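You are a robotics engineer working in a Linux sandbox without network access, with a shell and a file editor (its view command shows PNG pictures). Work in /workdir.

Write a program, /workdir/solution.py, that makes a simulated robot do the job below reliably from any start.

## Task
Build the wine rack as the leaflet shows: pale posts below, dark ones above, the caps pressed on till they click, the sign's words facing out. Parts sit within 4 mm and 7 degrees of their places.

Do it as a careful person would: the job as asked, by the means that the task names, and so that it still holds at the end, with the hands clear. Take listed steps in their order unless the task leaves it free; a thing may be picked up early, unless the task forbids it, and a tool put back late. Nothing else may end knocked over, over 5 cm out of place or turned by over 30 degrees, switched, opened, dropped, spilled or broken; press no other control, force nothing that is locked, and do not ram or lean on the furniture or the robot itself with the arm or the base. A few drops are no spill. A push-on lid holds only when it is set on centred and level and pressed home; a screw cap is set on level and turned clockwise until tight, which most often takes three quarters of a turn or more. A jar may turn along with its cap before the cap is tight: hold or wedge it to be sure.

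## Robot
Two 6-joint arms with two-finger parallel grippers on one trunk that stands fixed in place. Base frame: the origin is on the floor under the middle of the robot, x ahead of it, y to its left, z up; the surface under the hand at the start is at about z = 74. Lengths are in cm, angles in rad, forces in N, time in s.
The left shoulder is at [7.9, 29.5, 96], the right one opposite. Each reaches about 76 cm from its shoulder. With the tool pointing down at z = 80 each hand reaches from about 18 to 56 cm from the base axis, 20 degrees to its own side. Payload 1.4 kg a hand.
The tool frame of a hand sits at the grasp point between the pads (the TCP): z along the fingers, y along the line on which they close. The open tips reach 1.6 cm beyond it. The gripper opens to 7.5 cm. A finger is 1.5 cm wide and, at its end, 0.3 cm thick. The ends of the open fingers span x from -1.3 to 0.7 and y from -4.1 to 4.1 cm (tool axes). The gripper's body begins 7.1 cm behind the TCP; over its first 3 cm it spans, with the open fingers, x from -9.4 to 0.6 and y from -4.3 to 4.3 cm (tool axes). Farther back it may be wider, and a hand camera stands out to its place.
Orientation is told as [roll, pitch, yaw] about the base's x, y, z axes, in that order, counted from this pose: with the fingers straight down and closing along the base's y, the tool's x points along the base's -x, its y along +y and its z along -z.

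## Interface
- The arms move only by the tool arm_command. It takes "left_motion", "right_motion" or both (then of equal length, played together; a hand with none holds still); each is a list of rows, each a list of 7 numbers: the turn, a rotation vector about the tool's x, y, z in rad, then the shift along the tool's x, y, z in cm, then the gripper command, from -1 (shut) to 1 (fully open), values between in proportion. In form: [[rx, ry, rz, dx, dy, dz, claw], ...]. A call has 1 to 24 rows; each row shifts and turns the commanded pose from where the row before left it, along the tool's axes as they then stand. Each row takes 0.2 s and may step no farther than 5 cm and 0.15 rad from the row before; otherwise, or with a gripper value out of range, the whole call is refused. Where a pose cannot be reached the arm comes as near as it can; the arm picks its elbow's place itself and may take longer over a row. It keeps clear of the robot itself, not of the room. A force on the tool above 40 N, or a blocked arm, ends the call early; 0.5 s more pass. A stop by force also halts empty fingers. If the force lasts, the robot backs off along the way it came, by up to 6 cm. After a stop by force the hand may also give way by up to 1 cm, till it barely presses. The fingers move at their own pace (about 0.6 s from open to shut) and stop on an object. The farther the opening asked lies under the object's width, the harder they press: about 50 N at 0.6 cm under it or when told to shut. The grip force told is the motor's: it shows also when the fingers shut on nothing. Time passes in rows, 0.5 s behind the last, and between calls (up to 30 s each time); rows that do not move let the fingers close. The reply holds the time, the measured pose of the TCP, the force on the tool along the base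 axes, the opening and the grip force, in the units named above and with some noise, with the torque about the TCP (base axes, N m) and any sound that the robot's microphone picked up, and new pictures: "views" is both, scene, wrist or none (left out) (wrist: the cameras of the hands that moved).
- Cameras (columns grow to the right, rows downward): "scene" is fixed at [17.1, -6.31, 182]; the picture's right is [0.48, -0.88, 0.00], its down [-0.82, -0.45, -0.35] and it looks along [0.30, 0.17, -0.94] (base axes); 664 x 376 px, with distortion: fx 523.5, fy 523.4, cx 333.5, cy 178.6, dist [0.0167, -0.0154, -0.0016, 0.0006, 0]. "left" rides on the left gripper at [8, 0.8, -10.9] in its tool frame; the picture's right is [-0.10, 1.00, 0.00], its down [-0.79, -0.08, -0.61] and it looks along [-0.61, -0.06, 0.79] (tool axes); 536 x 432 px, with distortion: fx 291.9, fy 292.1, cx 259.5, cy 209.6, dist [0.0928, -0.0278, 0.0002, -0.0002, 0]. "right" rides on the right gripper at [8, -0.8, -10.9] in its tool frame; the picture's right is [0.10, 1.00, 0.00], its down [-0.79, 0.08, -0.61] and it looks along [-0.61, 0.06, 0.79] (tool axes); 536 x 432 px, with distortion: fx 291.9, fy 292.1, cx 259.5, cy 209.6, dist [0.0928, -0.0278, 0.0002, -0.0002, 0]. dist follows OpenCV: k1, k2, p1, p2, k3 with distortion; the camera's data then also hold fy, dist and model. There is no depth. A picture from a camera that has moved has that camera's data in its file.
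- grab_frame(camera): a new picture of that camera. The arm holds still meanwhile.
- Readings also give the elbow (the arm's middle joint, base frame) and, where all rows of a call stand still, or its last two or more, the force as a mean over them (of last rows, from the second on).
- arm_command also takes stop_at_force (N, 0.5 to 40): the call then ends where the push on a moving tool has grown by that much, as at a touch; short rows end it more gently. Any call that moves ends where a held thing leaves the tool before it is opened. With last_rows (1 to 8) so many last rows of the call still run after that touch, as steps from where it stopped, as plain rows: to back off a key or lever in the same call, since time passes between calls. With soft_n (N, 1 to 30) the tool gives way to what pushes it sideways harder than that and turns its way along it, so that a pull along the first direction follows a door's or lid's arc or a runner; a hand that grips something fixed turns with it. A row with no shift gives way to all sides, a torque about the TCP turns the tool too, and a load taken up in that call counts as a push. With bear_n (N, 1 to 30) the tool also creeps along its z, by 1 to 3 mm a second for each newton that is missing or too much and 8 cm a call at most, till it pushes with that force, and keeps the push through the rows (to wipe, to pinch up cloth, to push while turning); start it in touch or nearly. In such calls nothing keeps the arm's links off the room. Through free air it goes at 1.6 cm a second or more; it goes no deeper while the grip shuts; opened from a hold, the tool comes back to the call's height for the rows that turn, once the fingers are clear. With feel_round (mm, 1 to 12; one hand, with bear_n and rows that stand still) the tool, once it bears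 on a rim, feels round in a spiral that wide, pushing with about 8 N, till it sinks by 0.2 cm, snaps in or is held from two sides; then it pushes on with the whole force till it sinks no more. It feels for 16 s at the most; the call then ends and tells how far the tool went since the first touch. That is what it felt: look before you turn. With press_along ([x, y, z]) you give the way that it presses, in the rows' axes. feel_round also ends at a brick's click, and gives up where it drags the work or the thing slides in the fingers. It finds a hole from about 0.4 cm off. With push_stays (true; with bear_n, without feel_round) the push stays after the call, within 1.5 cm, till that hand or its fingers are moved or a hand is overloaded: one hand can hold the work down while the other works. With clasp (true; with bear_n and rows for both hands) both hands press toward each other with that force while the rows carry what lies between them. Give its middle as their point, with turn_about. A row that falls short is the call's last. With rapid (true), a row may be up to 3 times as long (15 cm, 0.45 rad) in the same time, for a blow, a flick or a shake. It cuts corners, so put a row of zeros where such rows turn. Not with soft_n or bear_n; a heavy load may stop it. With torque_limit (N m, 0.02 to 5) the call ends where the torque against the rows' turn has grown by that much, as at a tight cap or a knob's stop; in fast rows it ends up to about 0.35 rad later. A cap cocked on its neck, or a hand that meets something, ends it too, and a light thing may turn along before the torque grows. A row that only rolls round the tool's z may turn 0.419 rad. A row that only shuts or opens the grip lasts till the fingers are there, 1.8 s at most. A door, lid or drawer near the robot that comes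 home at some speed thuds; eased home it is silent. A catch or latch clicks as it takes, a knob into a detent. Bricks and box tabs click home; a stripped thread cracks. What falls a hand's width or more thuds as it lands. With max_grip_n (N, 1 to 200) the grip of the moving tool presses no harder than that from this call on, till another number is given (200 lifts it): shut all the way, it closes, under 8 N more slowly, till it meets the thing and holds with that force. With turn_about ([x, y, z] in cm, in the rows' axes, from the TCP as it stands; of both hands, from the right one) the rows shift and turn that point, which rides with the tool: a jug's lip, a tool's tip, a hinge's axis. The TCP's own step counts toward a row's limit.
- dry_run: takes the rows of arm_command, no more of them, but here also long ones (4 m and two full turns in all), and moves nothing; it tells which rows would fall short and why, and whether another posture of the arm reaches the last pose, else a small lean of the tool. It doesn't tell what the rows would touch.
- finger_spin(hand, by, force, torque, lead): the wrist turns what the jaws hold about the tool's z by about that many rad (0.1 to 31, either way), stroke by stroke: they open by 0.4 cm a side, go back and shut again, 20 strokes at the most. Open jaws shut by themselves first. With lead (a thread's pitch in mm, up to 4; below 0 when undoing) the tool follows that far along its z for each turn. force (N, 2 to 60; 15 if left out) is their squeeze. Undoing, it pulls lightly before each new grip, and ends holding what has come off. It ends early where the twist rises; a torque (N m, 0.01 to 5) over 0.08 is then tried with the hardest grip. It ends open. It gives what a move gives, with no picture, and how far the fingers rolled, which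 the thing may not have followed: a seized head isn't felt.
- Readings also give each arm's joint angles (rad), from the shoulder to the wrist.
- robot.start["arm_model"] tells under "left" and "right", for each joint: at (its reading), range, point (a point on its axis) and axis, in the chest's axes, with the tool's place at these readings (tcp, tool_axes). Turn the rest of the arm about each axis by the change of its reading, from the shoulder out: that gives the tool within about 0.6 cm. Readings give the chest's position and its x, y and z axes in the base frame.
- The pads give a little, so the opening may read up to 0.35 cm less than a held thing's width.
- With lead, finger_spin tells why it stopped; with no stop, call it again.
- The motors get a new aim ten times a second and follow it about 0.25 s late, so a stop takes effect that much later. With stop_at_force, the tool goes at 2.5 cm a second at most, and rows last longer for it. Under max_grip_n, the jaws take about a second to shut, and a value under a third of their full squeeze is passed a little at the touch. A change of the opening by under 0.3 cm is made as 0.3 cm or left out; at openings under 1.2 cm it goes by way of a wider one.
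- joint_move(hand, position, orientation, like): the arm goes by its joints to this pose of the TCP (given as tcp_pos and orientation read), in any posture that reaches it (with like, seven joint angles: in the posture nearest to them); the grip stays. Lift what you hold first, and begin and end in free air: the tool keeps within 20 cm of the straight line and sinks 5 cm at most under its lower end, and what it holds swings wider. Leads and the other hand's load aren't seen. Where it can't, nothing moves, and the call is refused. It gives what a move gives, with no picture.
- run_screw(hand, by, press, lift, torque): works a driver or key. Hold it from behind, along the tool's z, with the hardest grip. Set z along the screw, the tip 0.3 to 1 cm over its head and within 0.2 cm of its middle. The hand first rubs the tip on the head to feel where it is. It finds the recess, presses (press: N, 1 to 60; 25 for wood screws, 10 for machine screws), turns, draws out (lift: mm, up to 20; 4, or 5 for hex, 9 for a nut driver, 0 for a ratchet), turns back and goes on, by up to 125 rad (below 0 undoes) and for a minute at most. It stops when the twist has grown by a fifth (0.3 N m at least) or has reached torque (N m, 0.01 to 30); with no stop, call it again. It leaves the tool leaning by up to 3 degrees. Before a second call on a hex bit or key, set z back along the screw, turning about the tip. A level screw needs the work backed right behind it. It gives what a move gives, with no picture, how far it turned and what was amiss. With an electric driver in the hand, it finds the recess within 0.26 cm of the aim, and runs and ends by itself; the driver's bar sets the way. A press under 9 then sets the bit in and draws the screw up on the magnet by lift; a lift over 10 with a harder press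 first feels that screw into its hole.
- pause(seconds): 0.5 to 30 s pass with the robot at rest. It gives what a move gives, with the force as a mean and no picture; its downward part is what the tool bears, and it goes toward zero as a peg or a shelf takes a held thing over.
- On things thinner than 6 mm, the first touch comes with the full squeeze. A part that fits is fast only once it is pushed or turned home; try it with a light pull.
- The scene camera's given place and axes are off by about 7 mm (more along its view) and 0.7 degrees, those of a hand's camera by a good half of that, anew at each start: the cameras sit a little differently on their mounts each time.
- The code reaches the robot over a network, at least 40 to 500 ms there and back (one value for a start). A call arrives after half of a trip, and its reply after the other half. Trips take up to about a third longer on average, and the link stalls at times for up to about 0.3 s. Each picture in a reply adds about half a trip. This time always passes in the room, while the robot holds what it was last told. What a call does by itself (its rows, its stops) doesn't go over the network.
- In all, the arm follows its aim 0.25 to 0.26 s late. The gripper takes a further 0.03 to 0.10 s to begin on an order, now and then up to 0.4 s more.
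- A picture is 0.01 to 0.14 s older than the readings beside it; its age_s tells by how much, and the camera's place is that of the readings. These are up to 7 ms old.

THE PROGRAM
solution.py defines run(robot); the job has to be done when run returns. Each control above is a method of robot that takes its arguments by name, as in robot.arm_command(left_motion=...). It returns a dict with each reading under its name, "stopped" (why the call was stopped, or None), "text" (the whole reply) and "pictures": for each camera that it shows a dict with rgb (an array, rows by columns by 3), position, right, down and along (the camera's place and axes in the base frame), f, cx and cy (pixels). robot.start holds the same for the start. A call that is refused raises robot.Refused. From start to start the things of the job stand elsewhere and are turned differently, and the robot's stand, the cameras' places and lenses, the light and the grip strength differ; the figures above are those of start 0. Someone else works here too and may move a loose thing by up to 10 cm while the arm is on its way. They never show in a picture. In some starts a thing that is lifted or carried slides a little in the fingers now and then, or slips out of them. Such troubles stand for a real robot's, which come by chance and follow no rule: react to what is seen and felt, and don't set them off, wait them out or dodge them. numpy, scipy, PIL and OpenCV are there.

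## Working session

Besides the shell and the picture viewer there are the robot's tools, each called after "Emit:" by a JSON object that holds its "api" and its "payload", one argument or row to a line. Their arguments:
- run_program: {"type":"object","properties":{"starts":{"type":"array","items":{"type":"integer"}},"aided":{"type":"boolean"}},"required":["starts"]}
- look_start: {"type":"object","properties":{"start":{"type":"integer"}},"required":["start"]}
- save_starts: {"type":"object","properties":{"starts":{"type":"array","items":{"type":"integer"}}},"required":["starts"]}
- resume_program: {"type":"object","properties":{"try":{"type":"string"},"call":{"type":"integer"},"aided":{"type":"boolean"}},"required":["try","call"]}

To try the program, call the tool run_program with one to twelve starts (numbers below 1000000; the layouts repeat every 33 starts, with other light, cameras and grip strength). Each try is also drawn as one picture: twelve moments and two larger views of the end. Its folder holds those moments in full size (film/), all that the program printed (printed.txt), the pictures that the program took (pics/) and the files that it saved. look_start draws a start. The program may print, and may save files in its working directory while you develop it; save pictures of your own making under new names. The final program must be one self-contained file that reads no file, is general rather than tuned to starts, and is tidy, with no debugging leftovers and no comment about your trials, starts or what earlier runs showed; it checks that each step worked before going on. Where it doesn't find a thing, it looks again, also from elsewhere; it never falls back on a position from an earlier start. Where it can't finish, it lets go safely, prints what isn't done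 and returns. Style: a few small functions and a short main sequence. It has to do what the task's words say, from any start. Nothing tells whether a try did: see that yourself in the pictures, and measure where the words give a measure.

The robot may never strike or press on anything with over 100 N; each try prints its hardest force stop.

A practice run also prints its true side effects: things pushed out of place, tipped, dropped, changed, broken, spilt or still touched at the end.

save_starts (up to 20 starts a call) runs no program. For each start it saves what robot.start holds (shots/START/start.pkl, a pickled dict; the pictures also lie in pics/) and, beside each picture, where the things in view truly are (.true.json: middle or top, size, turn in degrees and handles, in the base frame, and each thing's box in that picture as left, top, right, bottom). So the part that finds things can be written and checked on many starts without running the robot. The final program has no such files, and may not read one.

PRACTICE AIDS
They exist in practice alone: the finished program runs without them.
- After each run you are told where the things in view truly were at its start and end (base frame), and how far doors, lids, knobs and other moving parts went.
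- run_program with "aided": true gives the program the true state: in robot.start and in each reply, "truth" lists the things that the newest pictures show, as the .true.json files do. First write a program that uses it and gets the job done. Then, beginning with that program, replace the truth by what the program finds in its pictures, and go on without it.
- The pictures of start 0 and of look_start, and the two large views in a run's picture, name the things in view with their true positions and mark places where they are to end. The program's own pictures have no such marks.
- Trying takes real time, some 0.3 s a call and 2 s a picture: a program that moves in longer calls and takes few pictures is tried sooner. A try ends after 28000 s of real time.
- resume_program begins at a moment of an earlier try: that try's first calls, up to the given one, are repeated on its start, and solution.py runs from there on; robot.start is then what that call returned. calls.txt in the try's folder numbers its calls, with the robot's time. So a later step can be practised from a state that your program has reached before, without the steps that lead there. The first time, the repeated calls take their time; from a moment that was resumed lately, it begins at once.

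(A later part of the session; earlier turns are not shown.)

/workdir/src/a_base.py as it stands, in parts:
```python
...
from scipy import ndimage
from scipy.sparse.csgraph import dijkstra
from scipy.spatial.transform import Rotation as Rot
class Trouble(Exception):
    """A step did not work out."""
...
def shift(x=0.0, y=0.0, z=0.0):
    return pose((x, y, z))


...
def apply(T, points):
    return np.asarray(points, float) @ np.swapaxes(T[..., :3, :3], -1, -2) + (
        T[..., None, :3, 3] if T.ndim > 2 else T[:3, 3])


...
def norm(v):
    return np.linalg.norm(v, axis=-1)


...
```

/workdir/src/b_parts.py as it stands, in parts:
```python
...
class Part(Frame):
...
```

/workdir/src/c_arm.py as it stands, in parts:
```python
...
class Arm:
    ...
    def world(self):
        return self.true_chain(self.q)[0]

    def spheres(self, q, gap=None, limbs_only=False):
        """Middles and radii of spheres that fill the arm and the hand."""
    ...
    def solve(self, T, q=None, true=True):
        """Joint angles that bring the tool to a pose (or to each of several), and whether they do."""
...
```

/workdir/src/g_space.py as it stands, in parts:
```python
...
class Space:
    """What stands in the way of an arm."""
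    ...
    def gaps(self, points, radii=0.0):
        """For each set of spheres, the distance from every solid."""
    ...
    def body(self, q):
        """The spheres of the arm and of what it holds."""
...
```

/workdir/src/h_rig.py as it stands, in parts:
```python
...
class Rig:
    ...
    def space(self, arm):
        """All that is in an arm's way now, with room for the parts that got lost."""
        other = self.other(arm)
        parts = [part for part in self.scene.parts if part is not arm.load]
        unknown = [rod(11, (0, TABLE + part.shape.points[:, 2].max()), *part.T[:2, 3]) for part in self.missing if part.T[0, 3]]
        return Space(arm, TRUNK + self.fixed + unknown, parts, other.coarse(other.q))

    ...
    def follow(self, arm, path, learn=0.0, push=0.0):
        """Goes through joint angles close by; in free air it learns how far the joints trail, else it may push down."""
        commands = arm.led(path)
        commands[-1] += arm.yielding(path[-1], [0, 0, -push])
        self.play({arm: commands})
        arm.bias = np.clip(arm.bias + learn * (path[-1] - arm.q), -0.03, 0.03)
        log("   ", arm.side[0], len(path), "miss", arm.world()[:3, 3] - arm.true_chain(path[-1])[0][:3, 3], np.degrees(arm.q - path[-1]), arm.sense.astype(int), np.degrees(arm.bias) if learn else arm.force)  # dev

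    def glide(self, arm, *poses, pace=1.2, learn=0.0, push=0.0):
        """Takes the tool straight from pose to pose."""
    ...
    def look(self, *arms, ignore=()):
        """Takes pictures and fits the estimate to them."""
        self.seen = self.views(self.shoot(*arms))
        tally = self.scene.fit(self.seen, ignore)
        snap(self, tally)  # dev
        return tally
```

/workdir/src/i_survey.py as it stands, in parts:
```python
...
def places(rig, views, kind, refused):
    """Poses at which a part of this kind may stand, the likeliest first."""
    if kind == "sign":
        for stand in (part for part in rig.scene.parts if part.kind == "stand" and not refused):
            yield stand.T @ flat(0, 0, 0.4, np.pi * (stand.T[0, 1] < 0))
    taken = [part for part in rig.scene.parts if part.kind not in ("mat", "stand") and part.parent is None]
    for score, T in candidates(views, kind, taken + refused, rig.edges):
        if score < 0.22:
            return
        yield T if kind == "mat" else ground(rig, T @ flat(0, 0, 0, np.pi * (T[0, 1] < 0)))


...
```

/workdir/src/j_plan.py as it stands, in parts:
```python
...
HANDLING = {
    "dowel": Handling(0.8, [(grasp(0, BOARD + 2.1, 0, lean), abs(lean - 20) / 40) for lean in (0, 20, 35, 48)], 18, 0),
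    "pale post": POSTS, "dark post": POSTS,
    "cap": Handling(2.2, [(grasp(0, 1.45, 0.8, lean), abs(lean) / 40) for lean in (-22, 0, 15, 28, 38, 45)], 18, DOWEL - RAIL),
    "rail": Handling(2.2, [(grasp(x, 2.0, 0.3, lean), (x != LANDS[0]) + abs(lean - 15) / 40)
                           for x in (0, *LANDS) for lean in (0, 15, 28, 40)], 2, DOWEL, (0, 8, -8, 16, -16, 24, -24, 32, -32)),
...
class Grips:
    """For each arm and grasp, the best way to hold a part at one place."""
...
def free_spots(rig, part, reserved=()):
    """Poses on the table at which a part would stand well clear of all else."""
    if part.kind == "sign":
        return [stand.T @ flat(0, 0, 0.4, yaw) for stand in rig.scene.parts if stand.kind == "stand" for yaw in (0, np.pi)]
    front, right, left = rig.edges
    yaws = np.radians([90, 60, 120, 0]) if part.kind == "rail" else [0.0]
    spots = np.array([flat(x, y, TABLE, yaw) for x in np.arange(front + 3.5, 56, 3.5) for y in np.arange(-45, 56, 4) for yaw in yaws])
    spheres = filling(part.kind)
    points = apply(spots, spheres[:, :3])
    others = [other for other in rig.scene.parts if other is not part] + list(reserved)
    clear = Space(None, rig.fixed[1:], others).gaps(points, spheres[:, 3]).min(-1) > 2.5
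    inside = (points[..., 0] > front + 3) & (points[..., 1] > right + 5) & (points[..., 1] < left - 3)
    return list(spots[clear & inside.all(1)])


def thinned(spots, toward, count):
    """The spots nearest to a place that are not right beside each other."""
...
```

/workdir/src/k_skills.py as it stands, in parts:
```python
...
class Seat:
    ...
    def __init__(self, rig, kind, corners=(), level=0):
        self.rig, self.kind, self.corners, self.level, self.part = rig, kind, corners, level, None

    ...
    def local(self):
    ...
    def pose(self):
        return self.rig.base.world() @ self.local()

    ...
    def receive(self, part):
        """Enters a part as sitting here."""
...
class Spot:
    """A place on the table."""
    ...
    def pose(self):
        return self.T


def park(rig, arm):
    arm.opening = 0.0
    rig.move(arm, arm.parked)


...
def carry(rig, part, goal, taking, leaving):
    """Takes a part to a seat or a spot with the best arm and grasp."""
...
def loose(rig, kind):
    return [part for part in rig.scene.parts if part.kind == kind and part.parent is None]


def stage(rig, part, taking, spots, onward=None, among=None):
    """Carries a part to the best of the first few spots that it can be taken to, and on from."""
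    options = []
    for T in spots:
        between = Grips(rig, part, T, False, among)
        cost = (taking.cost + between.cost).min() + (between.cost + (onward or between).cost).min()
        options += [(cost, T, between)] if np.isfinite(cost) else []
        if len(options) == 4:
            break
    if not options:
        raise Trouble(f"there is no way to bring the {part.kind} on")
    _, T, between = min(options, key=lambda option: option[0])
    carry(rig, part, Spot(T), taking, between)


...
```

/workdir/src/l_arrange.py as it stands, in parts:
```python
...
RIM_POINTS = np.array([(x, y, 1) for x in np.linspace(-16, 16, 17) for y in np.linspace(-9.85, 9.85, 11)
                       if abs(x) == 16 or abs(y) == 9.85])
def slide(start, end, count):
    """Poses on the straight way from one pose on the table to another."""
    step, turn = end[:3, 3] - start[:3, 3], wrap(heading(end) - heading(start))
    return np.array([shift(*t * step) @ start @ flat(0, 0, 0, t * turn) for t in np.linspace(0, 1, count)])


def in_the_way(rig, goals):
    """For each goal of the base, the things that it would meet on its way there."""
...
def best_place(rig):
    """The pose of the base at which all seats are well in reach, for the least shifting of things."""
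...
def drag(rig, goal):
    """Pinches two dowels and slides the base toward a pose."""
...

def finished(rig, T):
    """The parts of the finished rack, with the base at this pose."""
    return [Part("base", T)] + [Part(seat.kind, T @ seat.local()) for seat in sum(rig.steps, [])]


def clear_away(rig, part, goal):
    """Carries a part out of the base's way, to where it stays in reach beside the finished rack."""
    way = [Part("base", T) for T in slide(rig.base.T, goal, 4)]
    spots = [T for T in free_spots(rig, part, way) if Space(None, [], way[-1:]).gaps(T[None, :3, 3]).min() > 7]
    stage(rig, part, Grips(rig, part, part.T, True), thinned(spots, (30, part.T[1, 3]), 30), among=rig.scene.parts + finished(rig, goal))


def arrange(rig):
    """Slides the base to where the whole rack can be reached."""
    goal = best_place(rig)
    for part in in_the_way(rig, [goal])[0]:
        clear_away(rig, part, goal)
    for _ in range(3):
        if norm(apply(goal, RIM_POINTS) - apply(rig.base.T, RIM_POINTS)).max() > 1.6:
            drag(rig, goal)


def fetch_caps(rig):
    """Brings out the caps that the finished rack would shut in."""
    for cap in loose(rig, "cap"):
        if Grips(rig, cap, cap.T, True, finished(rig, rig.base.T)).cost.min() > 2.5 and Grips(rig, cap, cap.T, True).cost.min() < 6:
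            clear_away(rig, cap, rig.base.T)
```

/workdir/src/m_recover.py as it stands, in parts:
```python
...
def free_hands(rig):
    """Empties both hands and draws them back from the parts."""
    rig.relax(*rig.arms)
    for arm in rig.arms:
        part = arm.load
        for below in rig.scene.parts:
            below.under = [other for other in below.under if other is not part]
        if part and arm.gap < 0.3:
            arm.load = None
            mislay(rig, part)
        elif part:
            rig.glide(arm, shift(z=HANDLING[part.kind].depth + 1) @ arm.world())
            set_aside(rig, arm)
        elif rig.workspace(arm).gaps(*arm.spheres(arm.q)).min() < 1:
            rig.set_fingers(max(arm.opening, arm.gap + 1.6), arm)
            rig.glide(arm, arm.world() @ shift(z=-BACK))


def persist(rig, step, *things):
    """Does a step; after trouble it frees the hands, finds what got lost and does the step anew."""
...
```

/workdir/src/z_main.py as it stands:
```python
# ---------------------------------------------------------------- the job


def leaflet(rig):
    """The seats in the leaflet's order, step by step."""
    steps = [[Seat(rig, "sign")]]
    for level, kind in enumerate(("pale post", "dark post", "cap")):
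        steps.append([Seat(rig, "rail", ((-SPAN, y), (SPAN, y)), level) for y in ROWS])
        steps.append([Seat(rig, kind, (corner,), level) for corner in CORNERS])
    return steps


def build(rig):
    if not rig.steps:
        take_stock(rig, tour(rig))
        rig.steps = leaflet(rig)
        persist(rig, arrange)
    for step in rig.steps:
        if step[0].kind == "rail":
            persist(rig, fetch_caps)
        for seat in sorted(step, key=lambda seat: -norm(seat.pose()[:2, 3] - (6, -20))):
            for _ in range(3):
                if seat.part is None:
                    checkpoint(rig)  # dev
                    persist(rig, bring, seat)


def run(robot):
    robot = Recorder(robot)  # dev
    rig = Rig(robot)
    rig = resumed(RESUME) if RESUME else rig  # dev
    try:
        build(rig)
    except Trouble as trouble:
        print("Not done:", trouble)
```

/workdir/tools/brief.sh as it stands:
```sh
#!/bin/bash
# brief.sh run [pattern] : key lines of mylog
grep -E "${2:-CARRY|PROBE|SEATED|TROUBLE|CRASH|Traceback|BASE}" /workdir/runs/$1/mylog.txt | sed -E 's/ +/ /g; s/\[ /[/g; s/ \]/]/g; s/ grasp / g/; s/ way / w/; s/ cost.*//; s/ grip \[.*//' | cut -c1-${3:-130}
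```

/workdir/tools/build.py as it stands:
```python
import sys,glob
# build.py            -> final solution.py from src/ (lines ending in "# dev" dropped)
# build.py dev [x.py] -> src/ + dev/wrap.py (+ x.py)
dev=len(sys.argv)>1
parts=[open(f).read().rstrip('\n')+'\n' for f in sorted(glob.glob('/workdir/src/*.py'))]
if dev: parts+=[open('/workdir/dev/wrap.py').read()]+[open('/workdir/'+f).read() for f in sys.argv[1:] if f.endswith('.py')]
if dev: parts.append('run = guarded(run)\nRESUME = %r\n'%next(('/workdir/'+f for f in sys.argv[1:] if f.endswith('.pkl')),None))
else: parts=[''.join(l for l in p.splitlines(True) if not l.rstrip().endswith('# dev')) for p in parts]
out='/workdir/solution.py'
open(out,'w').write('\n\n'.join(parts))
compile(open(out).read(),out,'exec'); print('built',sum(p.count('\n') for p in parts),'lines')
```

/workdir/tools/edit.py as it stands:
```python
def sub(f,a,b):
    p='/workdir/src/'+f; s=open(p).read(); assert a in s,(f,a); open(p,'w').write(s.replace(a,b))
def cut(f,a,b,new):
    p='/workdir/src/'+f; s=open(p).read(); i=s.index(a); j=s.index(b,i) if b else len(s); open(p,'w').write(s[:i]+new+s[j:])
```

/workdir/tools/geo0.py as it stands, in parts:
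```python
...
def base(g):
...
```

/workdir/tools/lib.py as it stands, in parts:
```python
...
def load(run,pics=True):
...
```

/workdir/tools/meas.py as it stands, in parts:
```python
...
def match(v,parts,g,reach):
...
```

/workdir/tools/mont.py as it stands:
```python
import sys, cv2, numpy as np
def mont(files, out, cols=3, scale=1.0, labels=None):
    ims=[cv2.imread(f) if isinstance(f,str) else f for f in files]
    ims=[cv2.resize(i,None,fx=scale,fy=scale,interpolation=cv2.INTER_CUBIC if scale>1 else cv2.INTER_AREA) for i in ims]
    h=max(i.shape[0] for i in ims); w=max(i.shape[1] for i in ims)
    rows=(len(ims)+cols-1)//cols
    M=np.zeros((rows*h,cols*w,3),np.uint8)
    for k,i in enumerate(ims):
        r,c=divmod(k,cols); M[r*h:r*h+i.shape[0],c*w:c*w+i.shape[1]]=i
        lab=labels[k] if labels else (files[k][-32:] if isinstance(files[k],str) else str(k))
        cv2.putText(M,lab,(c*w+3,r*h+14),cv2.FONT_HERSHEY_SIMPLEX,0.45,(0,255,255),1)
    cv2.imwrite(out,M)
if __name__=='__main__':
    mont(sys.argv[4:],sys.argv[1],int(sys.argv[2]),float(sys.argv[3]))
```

```bash
cd /workdir && python3 - <<'E'
import sys; sys.path.insert(0,'tools')
from edit import *
cut('k_skills.py','def stage(',None,'''def stage(rig, part, spots, onward=None, among=None):
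    """Carries a part to the best of the first few spots from which it can later be taken on, if there is one."""
    taking, options = Grips(rig, part, part.T, True), []
    for T in spots if np.isfinite(taking.cost).any() else []:
        now = Grips(rig, part, T, False)
        later = Grips(rig, part, T, False, among) if among else now
        cost = (taking.cost + now.cost).min() + (later.cost + (onward or later).cost).min()
        options += [(cost, T, now)] if np.isfinite(cost) else []
        if len(options) == 4:
            break
    if options:
        _, T, now = min(options, key=lambda option: option[0])
        carry(rig, part, Spot(T), taking, now)
    return bool(options)


def bring(rig, seat):
    """Brings a part to its seat, or else to a spot from which it can be brought there."""
    parts = sorted(loose(rig, seat.kind), key=lambda part: part.T[0, 3])[:1 if seat.kind == "rail" else 4]
    if not parts:
        raise Trouble(f"no {seat.kind} is to be seen")
    takings = {part: Grips(rig, part, part.T, True) for part in parts}
    leaving = Grips(rig, parts[0], seat.pose(), False)
    part = min(parts, key=lambda part: (takings[part].cost + leaving.cost).min() + 5 * (part is not seat.wanted))
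    if np.isfinite(takings[part].cost + leaving.cost).any():
        return carry(rig, part, seat, takings[part], leaving)
    part = min(parts, key=lambda part: takings[part].cost.min())
    if not stage(rig, part, thinned(free_spots(rig, part), (32, (part.T[1, 3] + seat.pose()[1, 3]) / 2), 30), leaving):
        raise Trouble(f"there is no way to bring the {part.kind} to its seat")
''')
sub('k_skills.py','''self.level, self.part = rig, kind, corners, level, None''','''self.level = rig, kind, corners, level
        self.part = self.wanted = None''')
cut('l_arrange.py','def finished(rig, T):',None,'''def finished(rig, T):
    """The parts of the rack up to its top rails, with the base at this pose."""
    return [Part("base", T)] + [Part(seat.kind, T @ seat.local()) for seat in sum(rig.steps[:-1], [])]


def arrange(rig):
    """Clears the base's way and slides it to where the whole rack can be reached."""
    goal = best_place(rig)
    way = [Part("base", T) for T in slide(rig.base.T, goal, 4)]
    for part in in_the_way(rig, [goal])[0]:
        spots = thinned(free_spots(rig, part, way), (30, part.T[1, 3]), 30)
        if not stage(rig, part, spots, among=rig.scene.parts + finished(rig, goal)):
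            raise Trouble(f"a {part.kind} cannot be taken out of the way")
    for _ in range(3):
        if norm(apply(goal, RIM_POINTS) - apply(rig.base.T, RIM_POINTS)).max() > 1.6:
            drag(rig, goal)


def deal_caps(rig):
    """Gives each corner its cap, and brings out those that the finished rack would keep from the hand that needs them."""
    caps, seats, rack = loose(rig, "cap"), rig.steps[-1], finished(rig, rig.base.T)
    if not caps:
        return
    takings = [Grips(rig, cap, cap.T, True, rack) for cap in caps]
    leavings = [Grips(rig, caps[0], seat.pose(), False, rack) for seat in seats]
    costs = np.array([[min((taking.cost + leaving.cost).min(), 20) for leaving in leavings] for taking in takings])
    for i, j in zip(*linear_sum_assignment(costs)):
        seats[j].wanted = caps[i]
        if costs[i, j] > 6:
            spots = thinned(free_spots(rig, caps[i]), (30, rig.arms[leavings[j].cost.min(1).argmin()].pivots[0, 1] / 1.5), 30)
            stage(rig, caps[i], spots, leavings[j], rack + loose(rig, "cap"))
''')
sub('z_main.py','fetch_caps','deal_caps')
sub('a_base.py','from scipy.sparse','from scipy.optimize import linear_sum_assignment\nfrom scipy.sparse')
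sub('j_plan.py','''    clear = Space(None, rig.fixed[1:], others).gaps(points, spheres[:, 3]).min(-1) > 2.5
''','''    clear = Space(None, rig.fixed[1:], others).gaps(points, spheres[:, 3]).min(-1) > 2.5
    clear &= Space(None, [], [rig.base, *reserved]).gaps(points, spheres[:, 3]).min(-1) > (2.5 if part.kind == "rail" else 5.5)
''')
E
(python3 tools/fake.py 0 2 3 4 7 12 > /tmp/f1.txt 2>&1 & python3 tools/fake.py 13 15 23 29 30 32 > /tmp/f2.txt 2>&1; wait); cat /tmp/f1.txt /tmp/f2.txt | cut -c1-130
```

```text
BASE [48.76 10.6 ] -95.5 to [42.  9.] -70.5 20.1
0 ok 19 sR2 rL3 rL4 pL2 pR2 pR1 pR0 rL2 rL2 dR2 dR1 dR1 dR0 rL2 rL3 cL3 cR4 cL3 cR3 70s sim 615s
BASE [40.9  11.36] 84.2 to [40. 12.] 72.2 19.3
2 ok 21 sL2 cR3 rR4 rL2 pL1 pR2 pR1 pR1 rL2 rL2 dL1 dL1 dR1 dR0 rL4 rR2 rL3 cL3 cL3 cR3 cR3 70s sim 672s
BASE [48.92  2.4 ] 171.5 to [42.  3.] -176.5 18.4
3 ok 19 sR2 rL4 rL2 pR1 pR1 pR1 pR1 rL2 rL1 dR1 dR1 dR1 dR0 rL3 rL3 cL3 cR4 cL3 cR2 67s sim 626s
BASE [35.48 12.69] -90.0 to [35.48 12.69] -90.0 15.1
4 ok 20 sL3 cL2 rL3 rL5 pL1 pR1 pR1 pR1 rL2 rL1 dL1 dL1 dR0 dR0 rL3 rL2 cL3 cL4 cR3 cR3 59s sim 623s
BASE [46.34 -2.23] -89.1 to [36. -6.] -89.1 21.5
7 ok 21 cR2 cR2 sR2 rL2 rL5 pR1 pR1 pR1 pR0 rL2 rL1 dR1 dR1 dR1 dR0 rL3 rL4 cR6 cR3 cR3 cR3 79s sim 651s
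BASE [36.37 -5.51] -179.7 to [36.37 -5.51] -179.7 16.8
TROUBLE no cap is to be seen
12 no cap is to be seen 18 sR3 rL6 rR2 pR1 pR1 pR1 pR1 rL1 rL1 dR1 dR1 dR1 dR0 rL2 rL5 rR2 cR3 cR3 67s sim 548s
BASE [36.81 12.34] 159.3 to [36.  3.] -175.7 23.2
13 ok 20 cR4 sR3 rL5 rL3 pL1 pL1 pR1 pR1 rL1 rL1 dR1 dR1 dR1 dR0 rL2 rL2 cR3 cR3 cR4 cR4 75s sim 641s
BASE [45.66  4.5 ] 15.4 to [40.  6.] 3.4 16.0
15 ok 19 sR2 rL3 rL4 pL1 pR1 pR1 pR0 rL1 rL2 dL1 dR1 dR0 dR0 rL2 rL1 cL5 cR3 cL3 cR3 57s sim 628s
BASE [52.46  3.17] 79.0 to [36.  3.] 91.0 20.2
23 ok 21 cR3 cR2 sR2 rL5 rL2 pR1 pR1 pR1 pR0 rL1 rL1 dR1 dR1 dR1 dR0 rL2 rL3 cR5 cR4 cR3 cR3 63s sim 686s
BASE [41.09  9.75] -26.7 to [41.09  9.75] -26.7 15.5
29 ok 19 sL2 rL3 rL4 pL2 pR1 pR1 pR0 rL1 rL1 dL1 dR1 dR1 dR0 rL1 rL3 cL4 cL3 cR3 cR3 45s sim 571s
BASE [42.36 -3.11] -177.0 to [42.36 -3.11] -177.0 14.0
30 ok 21 sR3 cR2 rR4 rL2 pR1 pR1 pR1 pR0 rL1 rL2 dR1 dR1 dR1 dR0 rL1 rL4 rR1 cL4 cR3 cR3 cR3 77s sim 624s
BASE [32.36 12.6 ] -99.9 to [34. 12.] -87.9 19.6
32 ok 19 sL2 rL3 rL5 pL1 pR2 pR1 pR1 rL2 rL2 dL1 dL2 dR1 dR0 rL2 rL2 cL3 cL4 cR3 cR3 63s sim 635s
```

```bash
cd /workdir && python3 - <<'E'
import sys; sys.path.insert(0,'tools')
from edit import *
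sub('i_survey.py','''    if kind == "sign":
        for stand in''','''    for seat in (seat for seat in sum(rig.steps, []) if seat.kind == kind and not seat.part and not refused):
        if any(norm(part.T[:2, 3] - seat.pose()[:2, 3]) < 1.5 and part.T[2, 3] < seat.pose()[2, 3] + 9 for part in rig.missing):
            yield seat.pose()
    if kind == "sign":
        for stand in''')
sub('k_skills.py','''        raise Trouble(f"no {seat.kind} is to be seen")
''','''        raise Trouble(f"no {seat.kind} is to be seen")
    for part in filter(seat.holds, loose(rig, seat.kind) if seat.kind != "cap" else []):
        return seat.receive(part)
''')
sub('m_recover.py','''            rig.glide(arm, shift(z=HANDLING[part.kind].depth + 1) @ arm.world())
''','''            if rig.space(arm).gaps(*rig.space(arm).body(arm.q)).min() < 0.1:
                rig.follow(arm, arm.solve(np.array([shift(z=z) for z in np.arange(1, HANDLING[part.kind].depth + 1.5)]) @ arm.world(), arm.q)[0])
''')
sub('z_main.py','''                    persist(rig, bring, seat)
''','''                    persist(rig, bring, seat)
    for arm in rig.arms:
        park(rig, arm)
    rig.look(*rig.arms)  # dev
''')
E
python3 tools/build.py dev
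```

```text
built 1812 lines
```

Emit:
{"api": "run_program", "payload": {
  "starts": [10,25,0,3],
  "aided": true
}}

```text
start 10: the program ran to its end; ended at 819 s after 390 calls; force stops 0; side effects: none; picture: runs/017_start10/film.png
truly, at the start (base frame, cm): rack base middle [39.3, 9.0, 77.0], turned -90.0 degrees; scalloped rail middle [24.7, 30.5, 75.4], turned -88.0 degrees; scalloped rail middle [29.7, 42.7, 75.4], turned -89.0 degrees; scalloped rail middle [36.0, 42.7, 75.4], turned -93.0 degrees; scalloped rail middle [40.8, 42.5, 75.4], turned -90.0 degrees; scalloped rail middle [45.3, 44.2, 75.4], turned -87.0 degrees; scalloped rail middle [53.6, 44.5, 75.4], turned -89.0 degrees; dark post middle [48.4, -17.9, 80.6], turned -90.0 degrees; dark post middle [48.4, -23.1, 80.6], turned -90.0 degrees; dark post middle [48.4, -28.3, 80.6], turned -90.0 degrees; dark post middle [48.4, -33.5, 80.6], turned -90.0 degrees; pale post middle [42.4, -17.9, 80.6], turned -90.0 degrees; pale post middle [42.4, -23.1, 80.6], turned -90.0 degrees; pale post middle [42.4, -28.3, 80.6], turned -90.0 degrees; pale post middle [42.4, -33.5, 80.6], turned -90.0 degrees; slate sign middle [27.1, -28.1, 76.5], turned -73.0 degrees
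truly, at the end (base frame, cm): rack base middle [42.0, 6.7, 77.0], turned -102.0 degrees; scalloped rail middle [49.2, 5.2, 77.2], turned -102.0 degrees; scalloped rail middle [37.4, 7.6, 77.2], turned 78.0 degrees; scalloped rail middle [49.2, 5.1, 87.4], turned 78.0 degrees; scalloped rail middle [37.4, 7.6, 87.4], turned 78.0 degrees; scalloped rail middle [45.3, 44.2, 75.4], turned -87.0 degrees; scalloped rail middle [53.6, 44.5, 75.4], turned -89.0 degrees; dark post middle [34.5, -6.1, 94.6], turned -112.0 degrees; dark post middle [46.3, -8.5, 94.6], turned -112.0 degrees; dark post middle [40.3, 21.3, 94.6], turned -90.0 degrees; dark post middle [52.1, 18.8, 94.6], turned -70.0 degrees; pale post middle [52.1, 18.8, 84.4], turned 28.0 degrees; pale post middle [40.3, 21.3, 84.4], turned 48.0 degrees; pale post middle [34.5, -6.1, 84.4], turned 8.0 degrees; pale post middle [46.3, -8.6, 84.4], turned 47.0 degrees; slate sign middle [33.6, 8.3, 77.9], turned -101.0 degrees
Not done: there is no way to bring the rail to its seat

start 25: the program ran to its end; ended at 1076 s after 601 calls; force stops 0; side effects: none; picture: runs/017_start25/film.png
truly, at the start (base frame, cm): rack base middle [39.3, 6.9, 77.0], turned -90.0 degrees; scalloped rail middle [21.1, 18.0, 75.4], turned 101.0 degrees; scalloped rail middle [29.4, 42.0, 75.4], turned -87.0 degrees; scalloped rail middle [35.9, 44.0, 75.4], turned -93.0 degrees; scalloped rail middle [41.9, 41.5, 75.4], turned -88.0 degrees; scalloped rail middle [48.1, 40.5, 75.4], turned -90.0 degrees; scalloped rail middle [54.7, 27.5, 75.4], turned -91.0 degrees; dark post middle [47.8, -14.2, 80.6], turned -90.0 degrees; dark post middle [47.7, -19.4, 80.6], turned -90.0 degrees; dark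 post middle [47.7, -24.6, 80.6], turned -90.0 degrees; dark post middle [47.7, -29.8, 80.6], turned -90.0 degrees; pale post middle [41.8, -14.2, 80.6], turned -90.0 degrees; pale post middle [41.7, -19.4, 80.6], turned -90.0 degrees; pale post middle [41.7, -24.6, 80.6], turned -90.0 degrees; pale post middle [41.7, -29.8, 80.6], turned -90.0 degrees; slate sign middle [23.0, -27.1, 76.5], turned -100.0 degrees
truly, at the end (base frame, cm): rack base middle [39.3, 6.9, 77.0], turned -90.0 degrees; scalloped rail middle [46.6, 7.0, 77.2], turned 90.0 degrees; scalloped rail middle [34.6, 6.9, 77.2], turned 90.0 degrees; scalloped rail middle [46.7, 7.0, 87.4], turned 90.0 degrees; scalloped rail middle [34.6, 7.0, 87.4], turned 90.0 degrees; scalloped rail middle [46.7, 7.0, 97.6], turned 90.0 degrees; scalloped rail middle [34.6, 7.0, 97.6], turned -90.0 degrees; dark post middle [34.7, -7.0, 94.6], turned -99.0 degrees; dark post middle [46.8, -7.0, 94.6], turned -121.0 degrees; dark post middle [34.6, 20.9, 94.6], turned -119.0 degrees; dark post middle [46.5, 21.0, 94.6], turned -76.0 degrees; pale post middle [46.6, 21.0, 84.4], turned -79.0 degrees; pale post middle [46.7, -7.0, 84.4], turned -99.0 degrees; pale post middle [34.7, -7.1, 84.4], turned 0.0 degrees; pale post middle [34.6, 20.9, 84.4], turned -99.0 degrees; slate sign middle [30.7, 6.8, 77.9], turned -89.0 degrees

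start 0: the program ran to its end; ended at 1812 s after 816 calls; force stops 0; side effects: wr post on the floor; wr rail is still touched; wr post is still touched; picture: runs/017_start0/film.png
truly, at the start (base frame, cm): rack base middle [48.2, 10.8, 77.0], turned -95.0 degrees; scalloped rail middle [26.6, 40.7, 75.4], turned -97.0 degrees; scalloped rail middle [34.3, 45.6, 75.4], turned -93.0 degrees; scalloped rail middle [40.6, 47.0, 75.4], turned -88.0 degrees; scalloped rail middle [45.8, 47.5, 75.4], turned -90.0 degrees; scalloped rail middle [51.1, 46.1, 75.4], turned -95.0 degrees; scalloped rail middle [58.8, 46.4, 75.4], turned -84.0 degrees; dark post middle [61.2, -15.2, 80.6], turned -98.0 degrees; dark post middle [60.5, -20.4, 80.6], turned -98.0 degrees; dark post middle [59.7, -25.5, 80.6], turned -98.0 degrees; dark post middle [59.0, -30.7, 80.6], turned -98.0 degrees; pale post middle [55.3, -14.3, 80.6], turned -98.0 degrees; pale post middle [54.5, -19.5, 80.6], turned -98.0 degrees; pale post middle [53.8, -24.6, 80.6], turned -98.0 degrees; pale post middle [53.0, -29.8, 80.6], turned -98.0 degrees; slate sign middle [34.2, -18.1, 76.5], turned -65.0 degrees
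truly, at the end (base frame, cm): rack base middle [41.4, 9.7, 77.0], turned -71.0 degrees; scalloped rail middle [48.4, 12.0, 77.2], turned 109.0 degrees; scalloped rail middle [37.0, 8.2, 77.2], turned 109.0 degrees; scalloped rail middle [48.4, 12.0, 87.4], turned 109.0 degrees; scalloped rail middle [36.3, 12.4, 82.8], turned 171.0 degrees; scalloped rail middle [48.4, 12.1, 97.6], turned 109.0 degrees; scalloped rail middle [36.4, 8.3, 103.1], turned 109.0 degrees; dark post middle [26.0, 6.0, 105.8], turned -101.0 degrees; dark post middle [53.0, -1.2, 94.6], turned -114.0 degrees; dark post middle [43.8, 25.3, 94.6], turned -58.0 degrees; pale post middle [49.5, 14.7, 89.3], turned -12.0 degrees; pale post middle [24.9, 17.6, 75.5], turned -13.0 degrees; pale post middle [53.0, -1.2, 84.4], turned -149.0 degrees; pale post middle [43.8, 25.3, 84.4], turned -51.0 degrees; slate sign middle [33.3, 6.9, 77.9], turned -72.0 degrees; brass cap middle [30.4, -7.4, 75.1], turned -3.0 degrees
Not done: the rail does not go on

start 3: the program ran to its end; ended at 348 s after 129 calls; force stops 0; side effects: wr base is still touched; picture: runs/017_start3/film.png
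truly, at the start (base frame, cm): rack base middle [48.6, 2.6, 77.0], turned 172.0 degrees; scalloped rail middle [33.0, 32.5, 75.4], turned -97.0 degrees; scalloped rail middle [40.1, 34.3, 75.4], turned -90.0 degrees; scalloped rail middle [45.9, 34.9, 75.4], turned -91.0 degrees; scalloped rail middle [50.6, 38.9, 75.4], turned -92.0 degrees; scalloped rail middle [56.4, 36.4, 75.4], turned -91.0 degrees; scalloped rail middle [63.8, 46.4, 75.4], turned -102.0 degrees; dark post middle [58.4, -19.3, 80.6], turned -92.0 degrees; dark post middle [58.2, -24.5, 80.6], turned -92.0 degrees; dark post middle [58.1, -29.7, 80.6], turned -92.0 degrees; dark post middle [57.9, -34.9, 80.6], turned -92.0 degrees; pale post middle [52.4, -19.1, 80.6], turned -92.0 degrees; pale post middle [52.2, -24.3, 80.6], turned -92.0 degrees; pale post middle [52.1, -29.5, 80.6], turned -92.0 degrees; pale post middle [51.9, -34.7, 80.6], turned -92.0 degrees; slate sign middle [36.7, -21.9, 76.5], turned -79.0 degrees
truly, at the end (base frame, cm): rack base middle [48.4, 2.5, 77.0], turned 172.0 degrees; scalloped rail middle [33.0, 32.5, 75.4], turned -97.0 degrees; scalloped rail middle [40.1, 34.3, 75.4], turned -90.0 degrees; scalloped rail middle [45.9, 34.9, 75.4], turned -91.0 degrees; scalloped rail middle [50.6, 38.9, 75.4], turned -92.0 degrees; scalloped rail middle [56.4, 36.4, 75.4], turned -91.0 degrees; scalloped rail middle [63.8, 46.4, 75.4], turned -102.0 degrees; dark post middle [58.4, -19.3, 80.6], turned -92.0 degrees; dark post middle [58.2, -24.5, 80.6], turned -92.0 degrees; dark post middle [58.1, -29.7, 80.6], turned -92.0 degrees; dark post middle [57.9, -34.9, 80.6], turned -92.0 degrees; pale post middle [52.4, -19.1, 80.6], turned -92.0 degrees; pale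 post middle [52.2, -24.3, 80.6], turned -92.0 degrees; pale post middle [52.1, -29.5, 80.6], turned -92.0 degrees; pale post middle [51.9, -34.7, 80.6], turned -92.0 degrees; slate sign middle [36.7, -21.9, 76.5], turned -79.0 degrees
Not done: a hand missed its dowel
```

```bash
cd /workdir; tools/brief.sh 017_start25 "CARRY cap|PROBE cap|push|SEATED|TROUBLE|BASE" | tail -42 | cut -c1-120; echo; tools/brief.sh 017_start25 PROBE | awk '{print $4 $5 $6}' | sed 's/\[.*//' | tr '\n' ' '
```

```text
[334 617s] push 4 [[0. -0.22 -0.15] [0. -0.22 -0.15]] [-1.8 -1.9 3.7] 
[336 618s] SEATED? [[0.14 -0.04 0.68] [0.14 -0.04 0.68]] share 0.60
[344 630s] push 4 [[-0.08 0.02 -0.11] [-0.08 0.02 -0.11]] [0.3 -1. 2.6] 
[346 632s] SEATED? [[0.06 0.09 0.09] [0.06 0.09 0.09]] share 0.61
[372 683s] push 4 [[-0.02 -0.04 -0.08] [-0.02 -0.04 -0.08]] [1.4 2.2 5.3] 
[374 685s] SEATED? [[0.04 0.05 0.04] [0.04 0.05 0.04]] share 0.61
[394 721s] push 4 [[0.1 0.09 0.06] [0.1 0.09 0.06]] [1.5 0. 6.6] 
[396 723s] SEATED? [[0.12 0.03 0.08] [0.12 0.03 0.08]] share 0.53
[431 779s] push 4 [[0.08 0.12 0.01] [0.08 0.12 0.01]] [1.2 -1.2 6.5] 
[433 781s] SEATED? [[0.02 0.13 0.08] [0.02 0.13 0.08]] share 0.61
[457 831s] push 4 [[0. -0.04 -0.02] [-0.04 -0.05 0.01]] [2.9 -1.5 5.2] 
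[459 832s] SEATED? [[0.02 -0.03 0.08] [0.03 -0.03 0.09]] share 0.92
[481 872s] push 4 [[0.02 -0.05 0.12] [0.04 -0.05 0.14]] [1.5 -0.4 2.7] 
[483 874s] SEATED? [[-0. 0.06 0.11] [-0. 0.06 0.11]] share 0.95
[486 878s] CARRY cap [24.06 -13.43 74.] to [46.73 21.53 99.03] left g3 w14
[504 917s] PROBE cap 0 [[-0.03 0.12 0.01] [-0.03 0.12 0.01]] [0. 0.]
[506 919s] push 4 [[0.02 -0.11 0.11] [0.02 -0.11 0.11]] [-1.5 0.7 4.5] 
[507 920s] push 10 [[-0.02 -0.1 -0.01] [-0.02 -0.1 -0.01]] [-1.1 0.6 8.9] 
[508 921s] push 18 [[0.01 0.2 -0.29] [0.01 0.2 -0.29]] [-1.1 0.1 17.2] 
[509 922s] push 28 [[-0.18 0.01 -0.46] [-0.18 0.01 -0.46]] [-2.6 1.1 22.3] 
[511 924s] SEATED? [[0.08 -0.03 0.07] [0.08 -0.03 0.07]] share 0.85
[514 928s] CARRY cap [25.32 -0.52 74.] to [34.66 21.36 98.99] left g2 w13
[530 965s] PROBE cap 0 [[0.03 0. 0.04] [0.03 0. 0.04]] [0. 0.]
[532 967s] push 4 [[0.06 -0.15 0.21] [0.06 -0.15 0.21]] [-0.4 1.2 7.3] 
[533 968s] push 10 [[0.09 0.01 0.13] [0.09 0.01 0.13]] [-1.7 0.4 11.8] 
[534 969s] push 18 [[-0. -0.12 -0.04] [-0. -0.12 -0.04]] [-1.9 1.2 18.4] 
[535 970s] push 28 [[-0.12 0.08 -0.58] [-0.12 0.08 -0.58]] [0.2 0.3 26.9] 
[537 972s] SEATED? [[0.03 -0.04 0.12] [0.03 -0.04 0.12]] share 0.81
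[540 976s] CARRY cap [49. -39.9 73.99] to [47.28 -6.58 99.01] right g3 w14
[560 1014s] PROBE cap 0 [[-0.17 0.02 -0.2] [-0.17 0.02 -0.2]] [0. 0.]
[562 1016s] push 4 [[-0. 0. 0.17] [-0. 0. 0.17]] [-0.4 -1.1 4.5] 
[563 1017s] push 10 [[0.05 0.12 0.06] [0.05 0.12 0.06]] [0.7 -1.2 12.7] 
[564 1018s] push 18 [[-0.04 -0.35 -0.23] [-0.04 -0.35 -0.23]] [-2.4 -1.8 18.2] 
[565 1019s] push 28 [[-0.35 -0.31 -0.91] [-0.35 -0.31 -0.91]] [0.7 -0.3 25.1] 
[567 1021s] SEATED? [[0.14 0.06 0.08] [0.14 0.06 0.08]] share 0.76
[570 1025s] CARRY cap [63.05 -27.94 74.] to [35.05 -6.74 99.02] right g3 w0
[588 1058s] PROBE cap 0 [[-0.04 -0.01 0.13] [-0.04 -0.01 0.13]] [0. 0.]
[590 1060s] push 4 [[0.12 0.04 0.11] [0.12 0.04 0.11]] [-1.7 -1.2 5.6] 
[591 1061s] push 10 [[0.25 -0.18 0.02] [0.25 -0.18 0.02]] [-1.6 -1.9 10.2] 
[592 1062s] push 18 [[0.02 -0.27 -0.12] [0.02 -0.27 -0.12]] [0. -2.3 16.4] 
[593 1063s] push 28 [[-0.02 -0.39 -0.77] [-0.02 -0.39 -0.77]] [-1.6 -2.5 25.1] 
[595 1065s] SEATED? [[0.15 0.13 0.08] [0.15 0.13 0.08]] share 0.73

sign0 sign1 rail0 rail1 rail2 rail3 rail0 palepost0 palepost0 palepost1 palepost2 palepost0 palepost0 rail0 rail0 darkpost0 darkpost0 darkpost0 darkpost0 darkpost0 darkpost1 darkpost2 rail0 rail0 cap0 cap0 cap0 cap0 
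```

View /workdir/runs/017_start25/film.png

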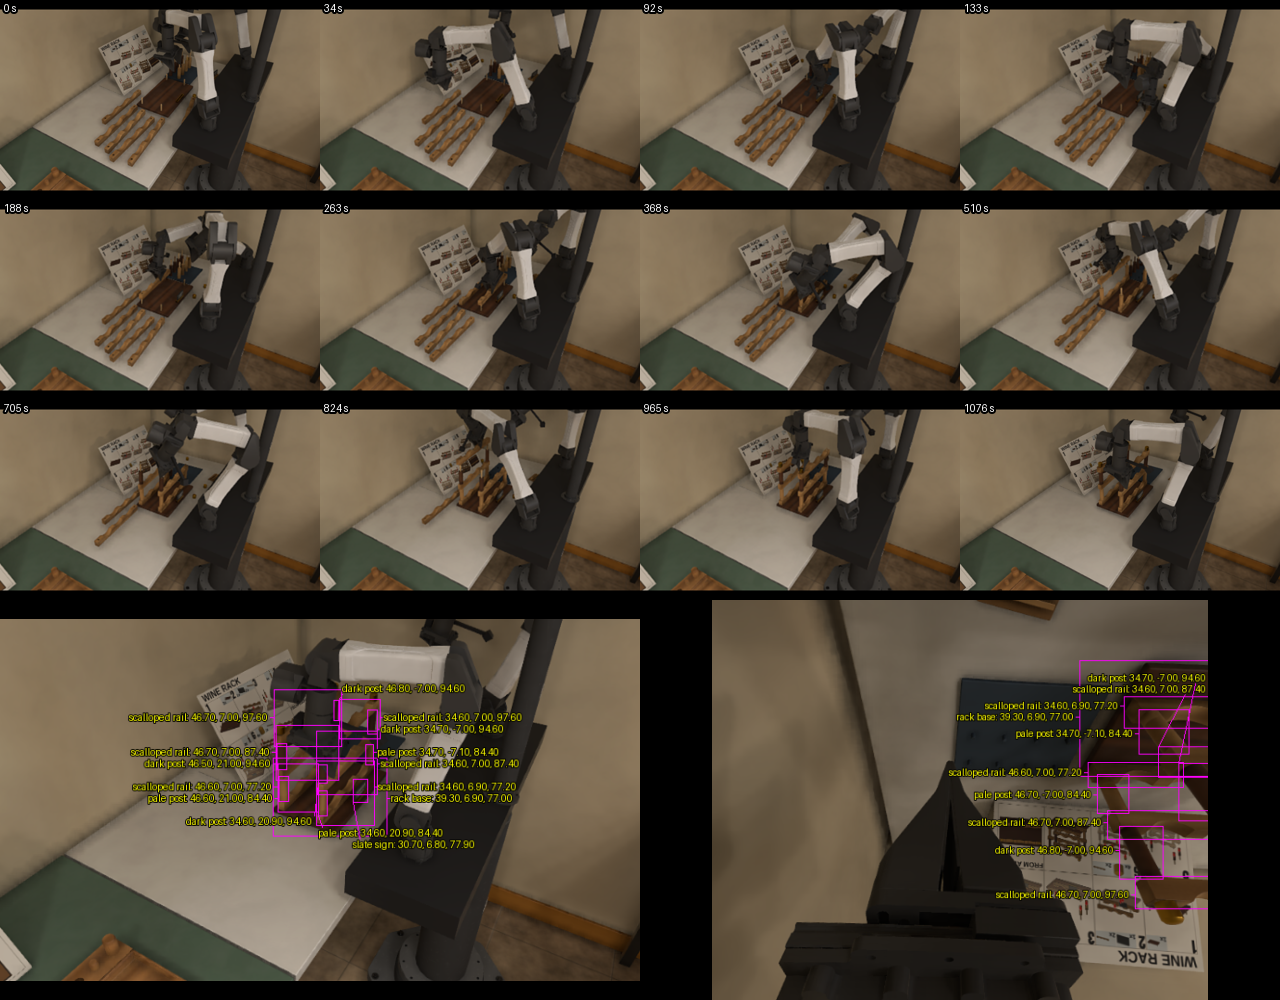

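```bash
cd /workdir && python3 - <<'E'
import sys; sys.path.insert(0,'/workdir/tools')
from lib import *
import collections,re
c=collections.defaultdict(list)
for r in ('017_start25','017_start0','017_start10','017_start3'):
    L=load(r,False)
    for d in L:
        for l in d['text'].splitlines():
            k=l.split(':')[0][:50]
            if not re.match('left|right|time|chest',k): c[l[:150]].append((r[9:],d['n']))
        if r=='017_start25' and d['n']>480:
            for t in d.get('truth') or []:
                if 'cap' in t['name'] and t['centre'][2]>90: print(d['n'],t['centre'],t['foot_top_z'],t['tilt'],end='|')
print()
for k,v in c.items(): print(k,v[:8])
E
```

```text
heard: snap [('25', 508), ('25', 534), ('25', 564), ('25', 592)]
heard: thud, thud [('0', 490)]
stopped in row 24 (left hand): the held thing left the tool; the commanded pose is now the measured one [('0', 700)]
```

```bash
cd /workdir && tools/brief.sh 017_start3 "BASE|pinched|TROUBLE|dragged" | head -12; tools/brief.sh 017_start10 "BASE|pinched|TROUBLE|dragged|CARRY" | head -32;  tools/brief.sh 017_start0 "BASE|pinched|TROUBLE|dragged|CARRY|SEATED|found" | head -60 | cut -c1-125
```

```text
[19 35s] BASE [49.19 2.55] 171.89 to [44. 3.] 171.89 19.02
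[34 91s] pinched [0.0, 0.74]
[34 91s] TROUBLE a hand missed its dowel
[39 97s] BASE [49.13 2.25] 172.03 to [44. 3.] 172.03 18.99
[53 141s] pinched [0.0, 0.74]
[53 141s] TROUBLE a hand missed its dowel
[58 148s] BASE [49.16 2.2] 171.95 to [44. 3.] 171.95 19.00
[72 194s] pinched [0.0, 0.74]
[72 194s] TROUBLE a hand missed its dowel
[77 200s] BASE [49.16 2.19] 172.02 to [44. 3.] 172.02 19.02
[91 244s] pinched [0.0, 0.74]
[91 244s] TROUBLE a hand missed its dowel
[19 39s] BASE [39.58 9.27] -90.04 to [42. 6.] -102.04 19.09
[28 90s] pinched [0.75, 0.75]
[29 93s] dragged [42.25 6.67] -101.73 [(array([-4.6, 1.8, -0.6]), 0.75), (array([1.6, 2.7, -1.1]), 0.75)]
[34 100s] CARRY sign [27.44 -28.1 74.4] to [33.91 8.58 75.78] left g18 w0
[62 156s] CARRY rail [24.78 30.93 73.99] to [49.46 5.38 75.75] right g6 w9
[92 214s] CARRY rail [29.8 43.25 74.] to [37.71 7.83 75.76] left g4 w9
[121 274s] CARRY pale post [42.76 -17.81 74.8] to [52.33 19.08 78.56] left g3 w14
[146 322s] CARRY pale post [42.76 -23.05 74.81] to [40.58 21.54 78.58] right g3 w14
[175 379s] CARRY pale post [42.76 -33.5 74.8] to [46.61 -8.32 78.54] right g1 w14
[203 437s] CARRY pale post [42.75 -28.27 74.8] to [34.87 -5.87 78.54] right g2 w0
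[225 480s] CARRY rail [36.17 43.33 74.] to [49.53 5.34 85.96] left g6 w9
[250 534s] CARRY rail [41.04 43.04 74.] to [37.69 7.87 85.97] left g5 w9
[277 592s] CARRY dark post [48.79 -33.5 74.8] to [52.41 19.08 88.78] right g5 w2
[305 649s] CARRY dark post [48.78 -28.25 74.8] to [40.56 21.6 88.79] right g4 w3
[333 706s] CARRY dark post [48.8 -23.03 74.8] to [46.64 -8.41 88.74] right g3 w4
[358 754s] CARRY dark post [48.8 -17.8 74.8] to [34.8 -5.89 88.76] right g2 w5
[385 805s] TROUBLE there is no wto bring the rail to its seat
[386 808s] TROUBLE there is no wto bring the rail to its seat
[387 811s] TROUBLE there is no wto bring the rail to its seat
[388 814s] TROUBLE there is no wto bring the rail to its seat
[389 817s] TROUBLE there is no wto bring the rail to its seat
[390 819s] TROUBLE there is no wto bring the rail to its seat
[19 44s] found [('mat', [55.0, -23.0], (0.78)), ('rail', [28.0, 41.0], (0.81)), ('rail', [36.0, 46.0], (0.87)), ('rail', [47.
[19 44s] found [('rail', [61.0, 46.0], (0.89))]
[19 44s] found []
[19 44s] found []
[19 44s] BASE [49.13 10.36] -95.91 to [42. 9.] -70.91 20.42
[28 91s] pinched [0.77, 0.73]
[29 95s] dragged [42.38 9.21] -72.19 [(array([4.2, 0.9, -2.8]), 0.77), (array([-2.7, -1.3, 1.4]), 0.73)]
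[34 103s] CARRY sign [34.53 -18.61 74.39] to [34.14 6.59 75.78] right g15 w0
[59 157s] SEATED? [[0.02 -0.23 0.04] [0.05 -0.22 0.08]] share 0.48
[62 162s] CARRY rail [27.85 40.82 74.] to [49.25 11.58 75.78] left g4 w9
[114 275s] SEATED? [[0.03 -0.04 0.16] [0.03 -0.04 0.2]] share 0.86
[117 281s] CARRY rail [35.77 45.65 74.] to [37.84 7.83 75.76] left g5 w9
[143 341s] SEATED? [[-0.07 0.05 0.15] [-0.09 0.05 0.12]] share 0.89
[146 346s] CARRY pale post [53.35 -30.8 74.8] to [44.88 24.86 78.58] right g4 w1
[169 400s] SEATED? [[0.15 0.14 0.2] [0.15 0.14 0.2]] share 0.27
[172 406s] CARRY pale post [54.17 -25.57 74.81] to [53.63 -1.75 78.57] right g2 w4
[193 460s] SEATED? [[0.04 -0.08 0.01] [0.04 -0.08 0.01]] share 0.45
[196 465s] CARRY pale post [55.02 -20.41 74.8] to [33.49 21.11 78.56] right g2 w4
[226 533s] SEATED? [[-0.02 0.11 0.02] [-0.02 0.11 0.02]] share 0.40
[229 539s] CARRY pale post [55.89 -15.22 74.8] to [42.24 -5.49 78.56] right g2 w17
[252 590s] SEATED? [[-0.05 -0.22 0.06] [-0.05 -0.22 0.06]] share 0.46
[255 595s] CARRY rail [42.1 46.92 74.01] to [49.33 11.54 85.98] left g5 w9
[280 654s] SEATED? [[0.04 -0. 0.19] [0.06 0. 0.25]] share 0.90
[283 659s] CARRY rail [47.42 47.59 74.] to [37.85 7.8 85.96] left g5 w9
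[307 716s] SEATED? [[-0.04 -0.01 0.23] [0.01 0.01 0.2]] share 0.96
[310 722s] CARRY dark post [59.27 -31.76 74.8] to [44.95 24.92 88.78] right g5 w1
[338 785s] SEATED? [[0.39 0.6 1.92] [0.39 0.6 1.92]] share 0.54
[339 787s] TROUBLE a place is out of the right arm's reach
[350 809s] CARRY dark post [25.3 31.3 74.] to [44.96 24.95 88.77] right g5 w0
[367 841s] SEATED? [[0.02 0. 0.13] [0.02 0. 0.13]] share 0.57
[370 847s] CARRY dark post [60.11 -26.58 74.8] to [53.67 -1.81 88.79] right g3 w3
[395 906s] SEATED? [[0.34 0.1 0.16] [0.34 0.1 0.16]] share 0.53
[398 912s] CARRY dark post [61. -21.42 74.8] to [33.46 21.13 88.76] right g3 w4
[420 962s] SEATED? [[0.11 0.34 0.76] [0.11 0.34 0.76]] share 0.57
[432 983s] SEATED? [[0.04 0.27 0.16] [0.04 0.27 0.16]] share 0.59
[435 989s] CARRY dark post [61.86 -16.23 74.8] to [42.17 -5.56 88.78] right g2 w1
[459 1041s] SEATED? [[0.23 0.1 0.23] [0.23 0.1 0.23]] share 0.68
[462 1047s] CARRY rail [52.69 45.82 74.01] to [49.31 11.58 96.22] left g7 w9
[472 1077s] TROUBLE the right arm did not get where it was sent
[482 1096s] CARRY rail [46.57 39.24 74.] to [49.31 11.58 96.22] left g7 w0
[490 1113s] TROUBLE the right arm did not get where it was sent
[499 1130s] CARRY rail [46.06 39.01 74.] to [49.32 11.57 96.23] left g7 w0
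[532 1201s] SEATED? [[0.09 -0.11 0.23] [0.05 -0.12 0.21]] share 0.87
[535 1207s] CARRY rail [60.5 46.08 73.99] to [37.83 7.77 96.18] left g6 w11
[560 1268s] SEATED? [[-0.6 0.36 0.46] [-0.71 0.48 -2.45]] share 0.84
[572 1291s] SEATED? [[-0.74 0.38 -0.56] [-0.94 0.32 -1.35]] share 0.84
[582 1311s] SEATED? [[-0.89 0.42 -0.67] [-0.96 0.41 -1.62]] share 0.86
[583 1314s] TROUBLE the rail does not go on
[592 1335s] CARRY rail [53.29 55.27 74.] to [37.83 7.76 96.18] left g6 w0
[613 1380s] SEATED? [[-1.01 0.42 -0.72] [-1.05 0.44 -1.88]] share 0.83
[625 1404s] SEATED? [[-0.7 0.39 -0.86] [-0.83 0.37 -1.93]] share 0.84
[637 1427s] SEATED? [[-0.98 0.42 -0.68] [-0.96 0.45 -1.76]] share 0.83
[638 1430s] TROUBLE the rail does not go on
[647 1450s] CARRY rail [53.12 55.03 74.] to [37.83 7.75 96.18] left g6 w0
[671 1501s] SEATED? [[-0.34 0.12 -0.11] [-0.2 0.22 -1.84]] share 0.84
[686 1530s] SEATED? [[-1.18 0.47 -0.88] [-1.33 0.44 -1.96]] share 0.91
[697 1552s] SEATED? [[-0.66 0.36 -0.4] [-0.71 0.35 -0.98]] share 0.82
[698 1555s] TROUBLE the rail does not go on
[700 1563s] TROUBLE stopped in row 24 (left hand): the held thing left the tool; the commanded pose is now the measured one
[706 1579s] found [('rail', [58.0, 56.0], (0.32))]
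```

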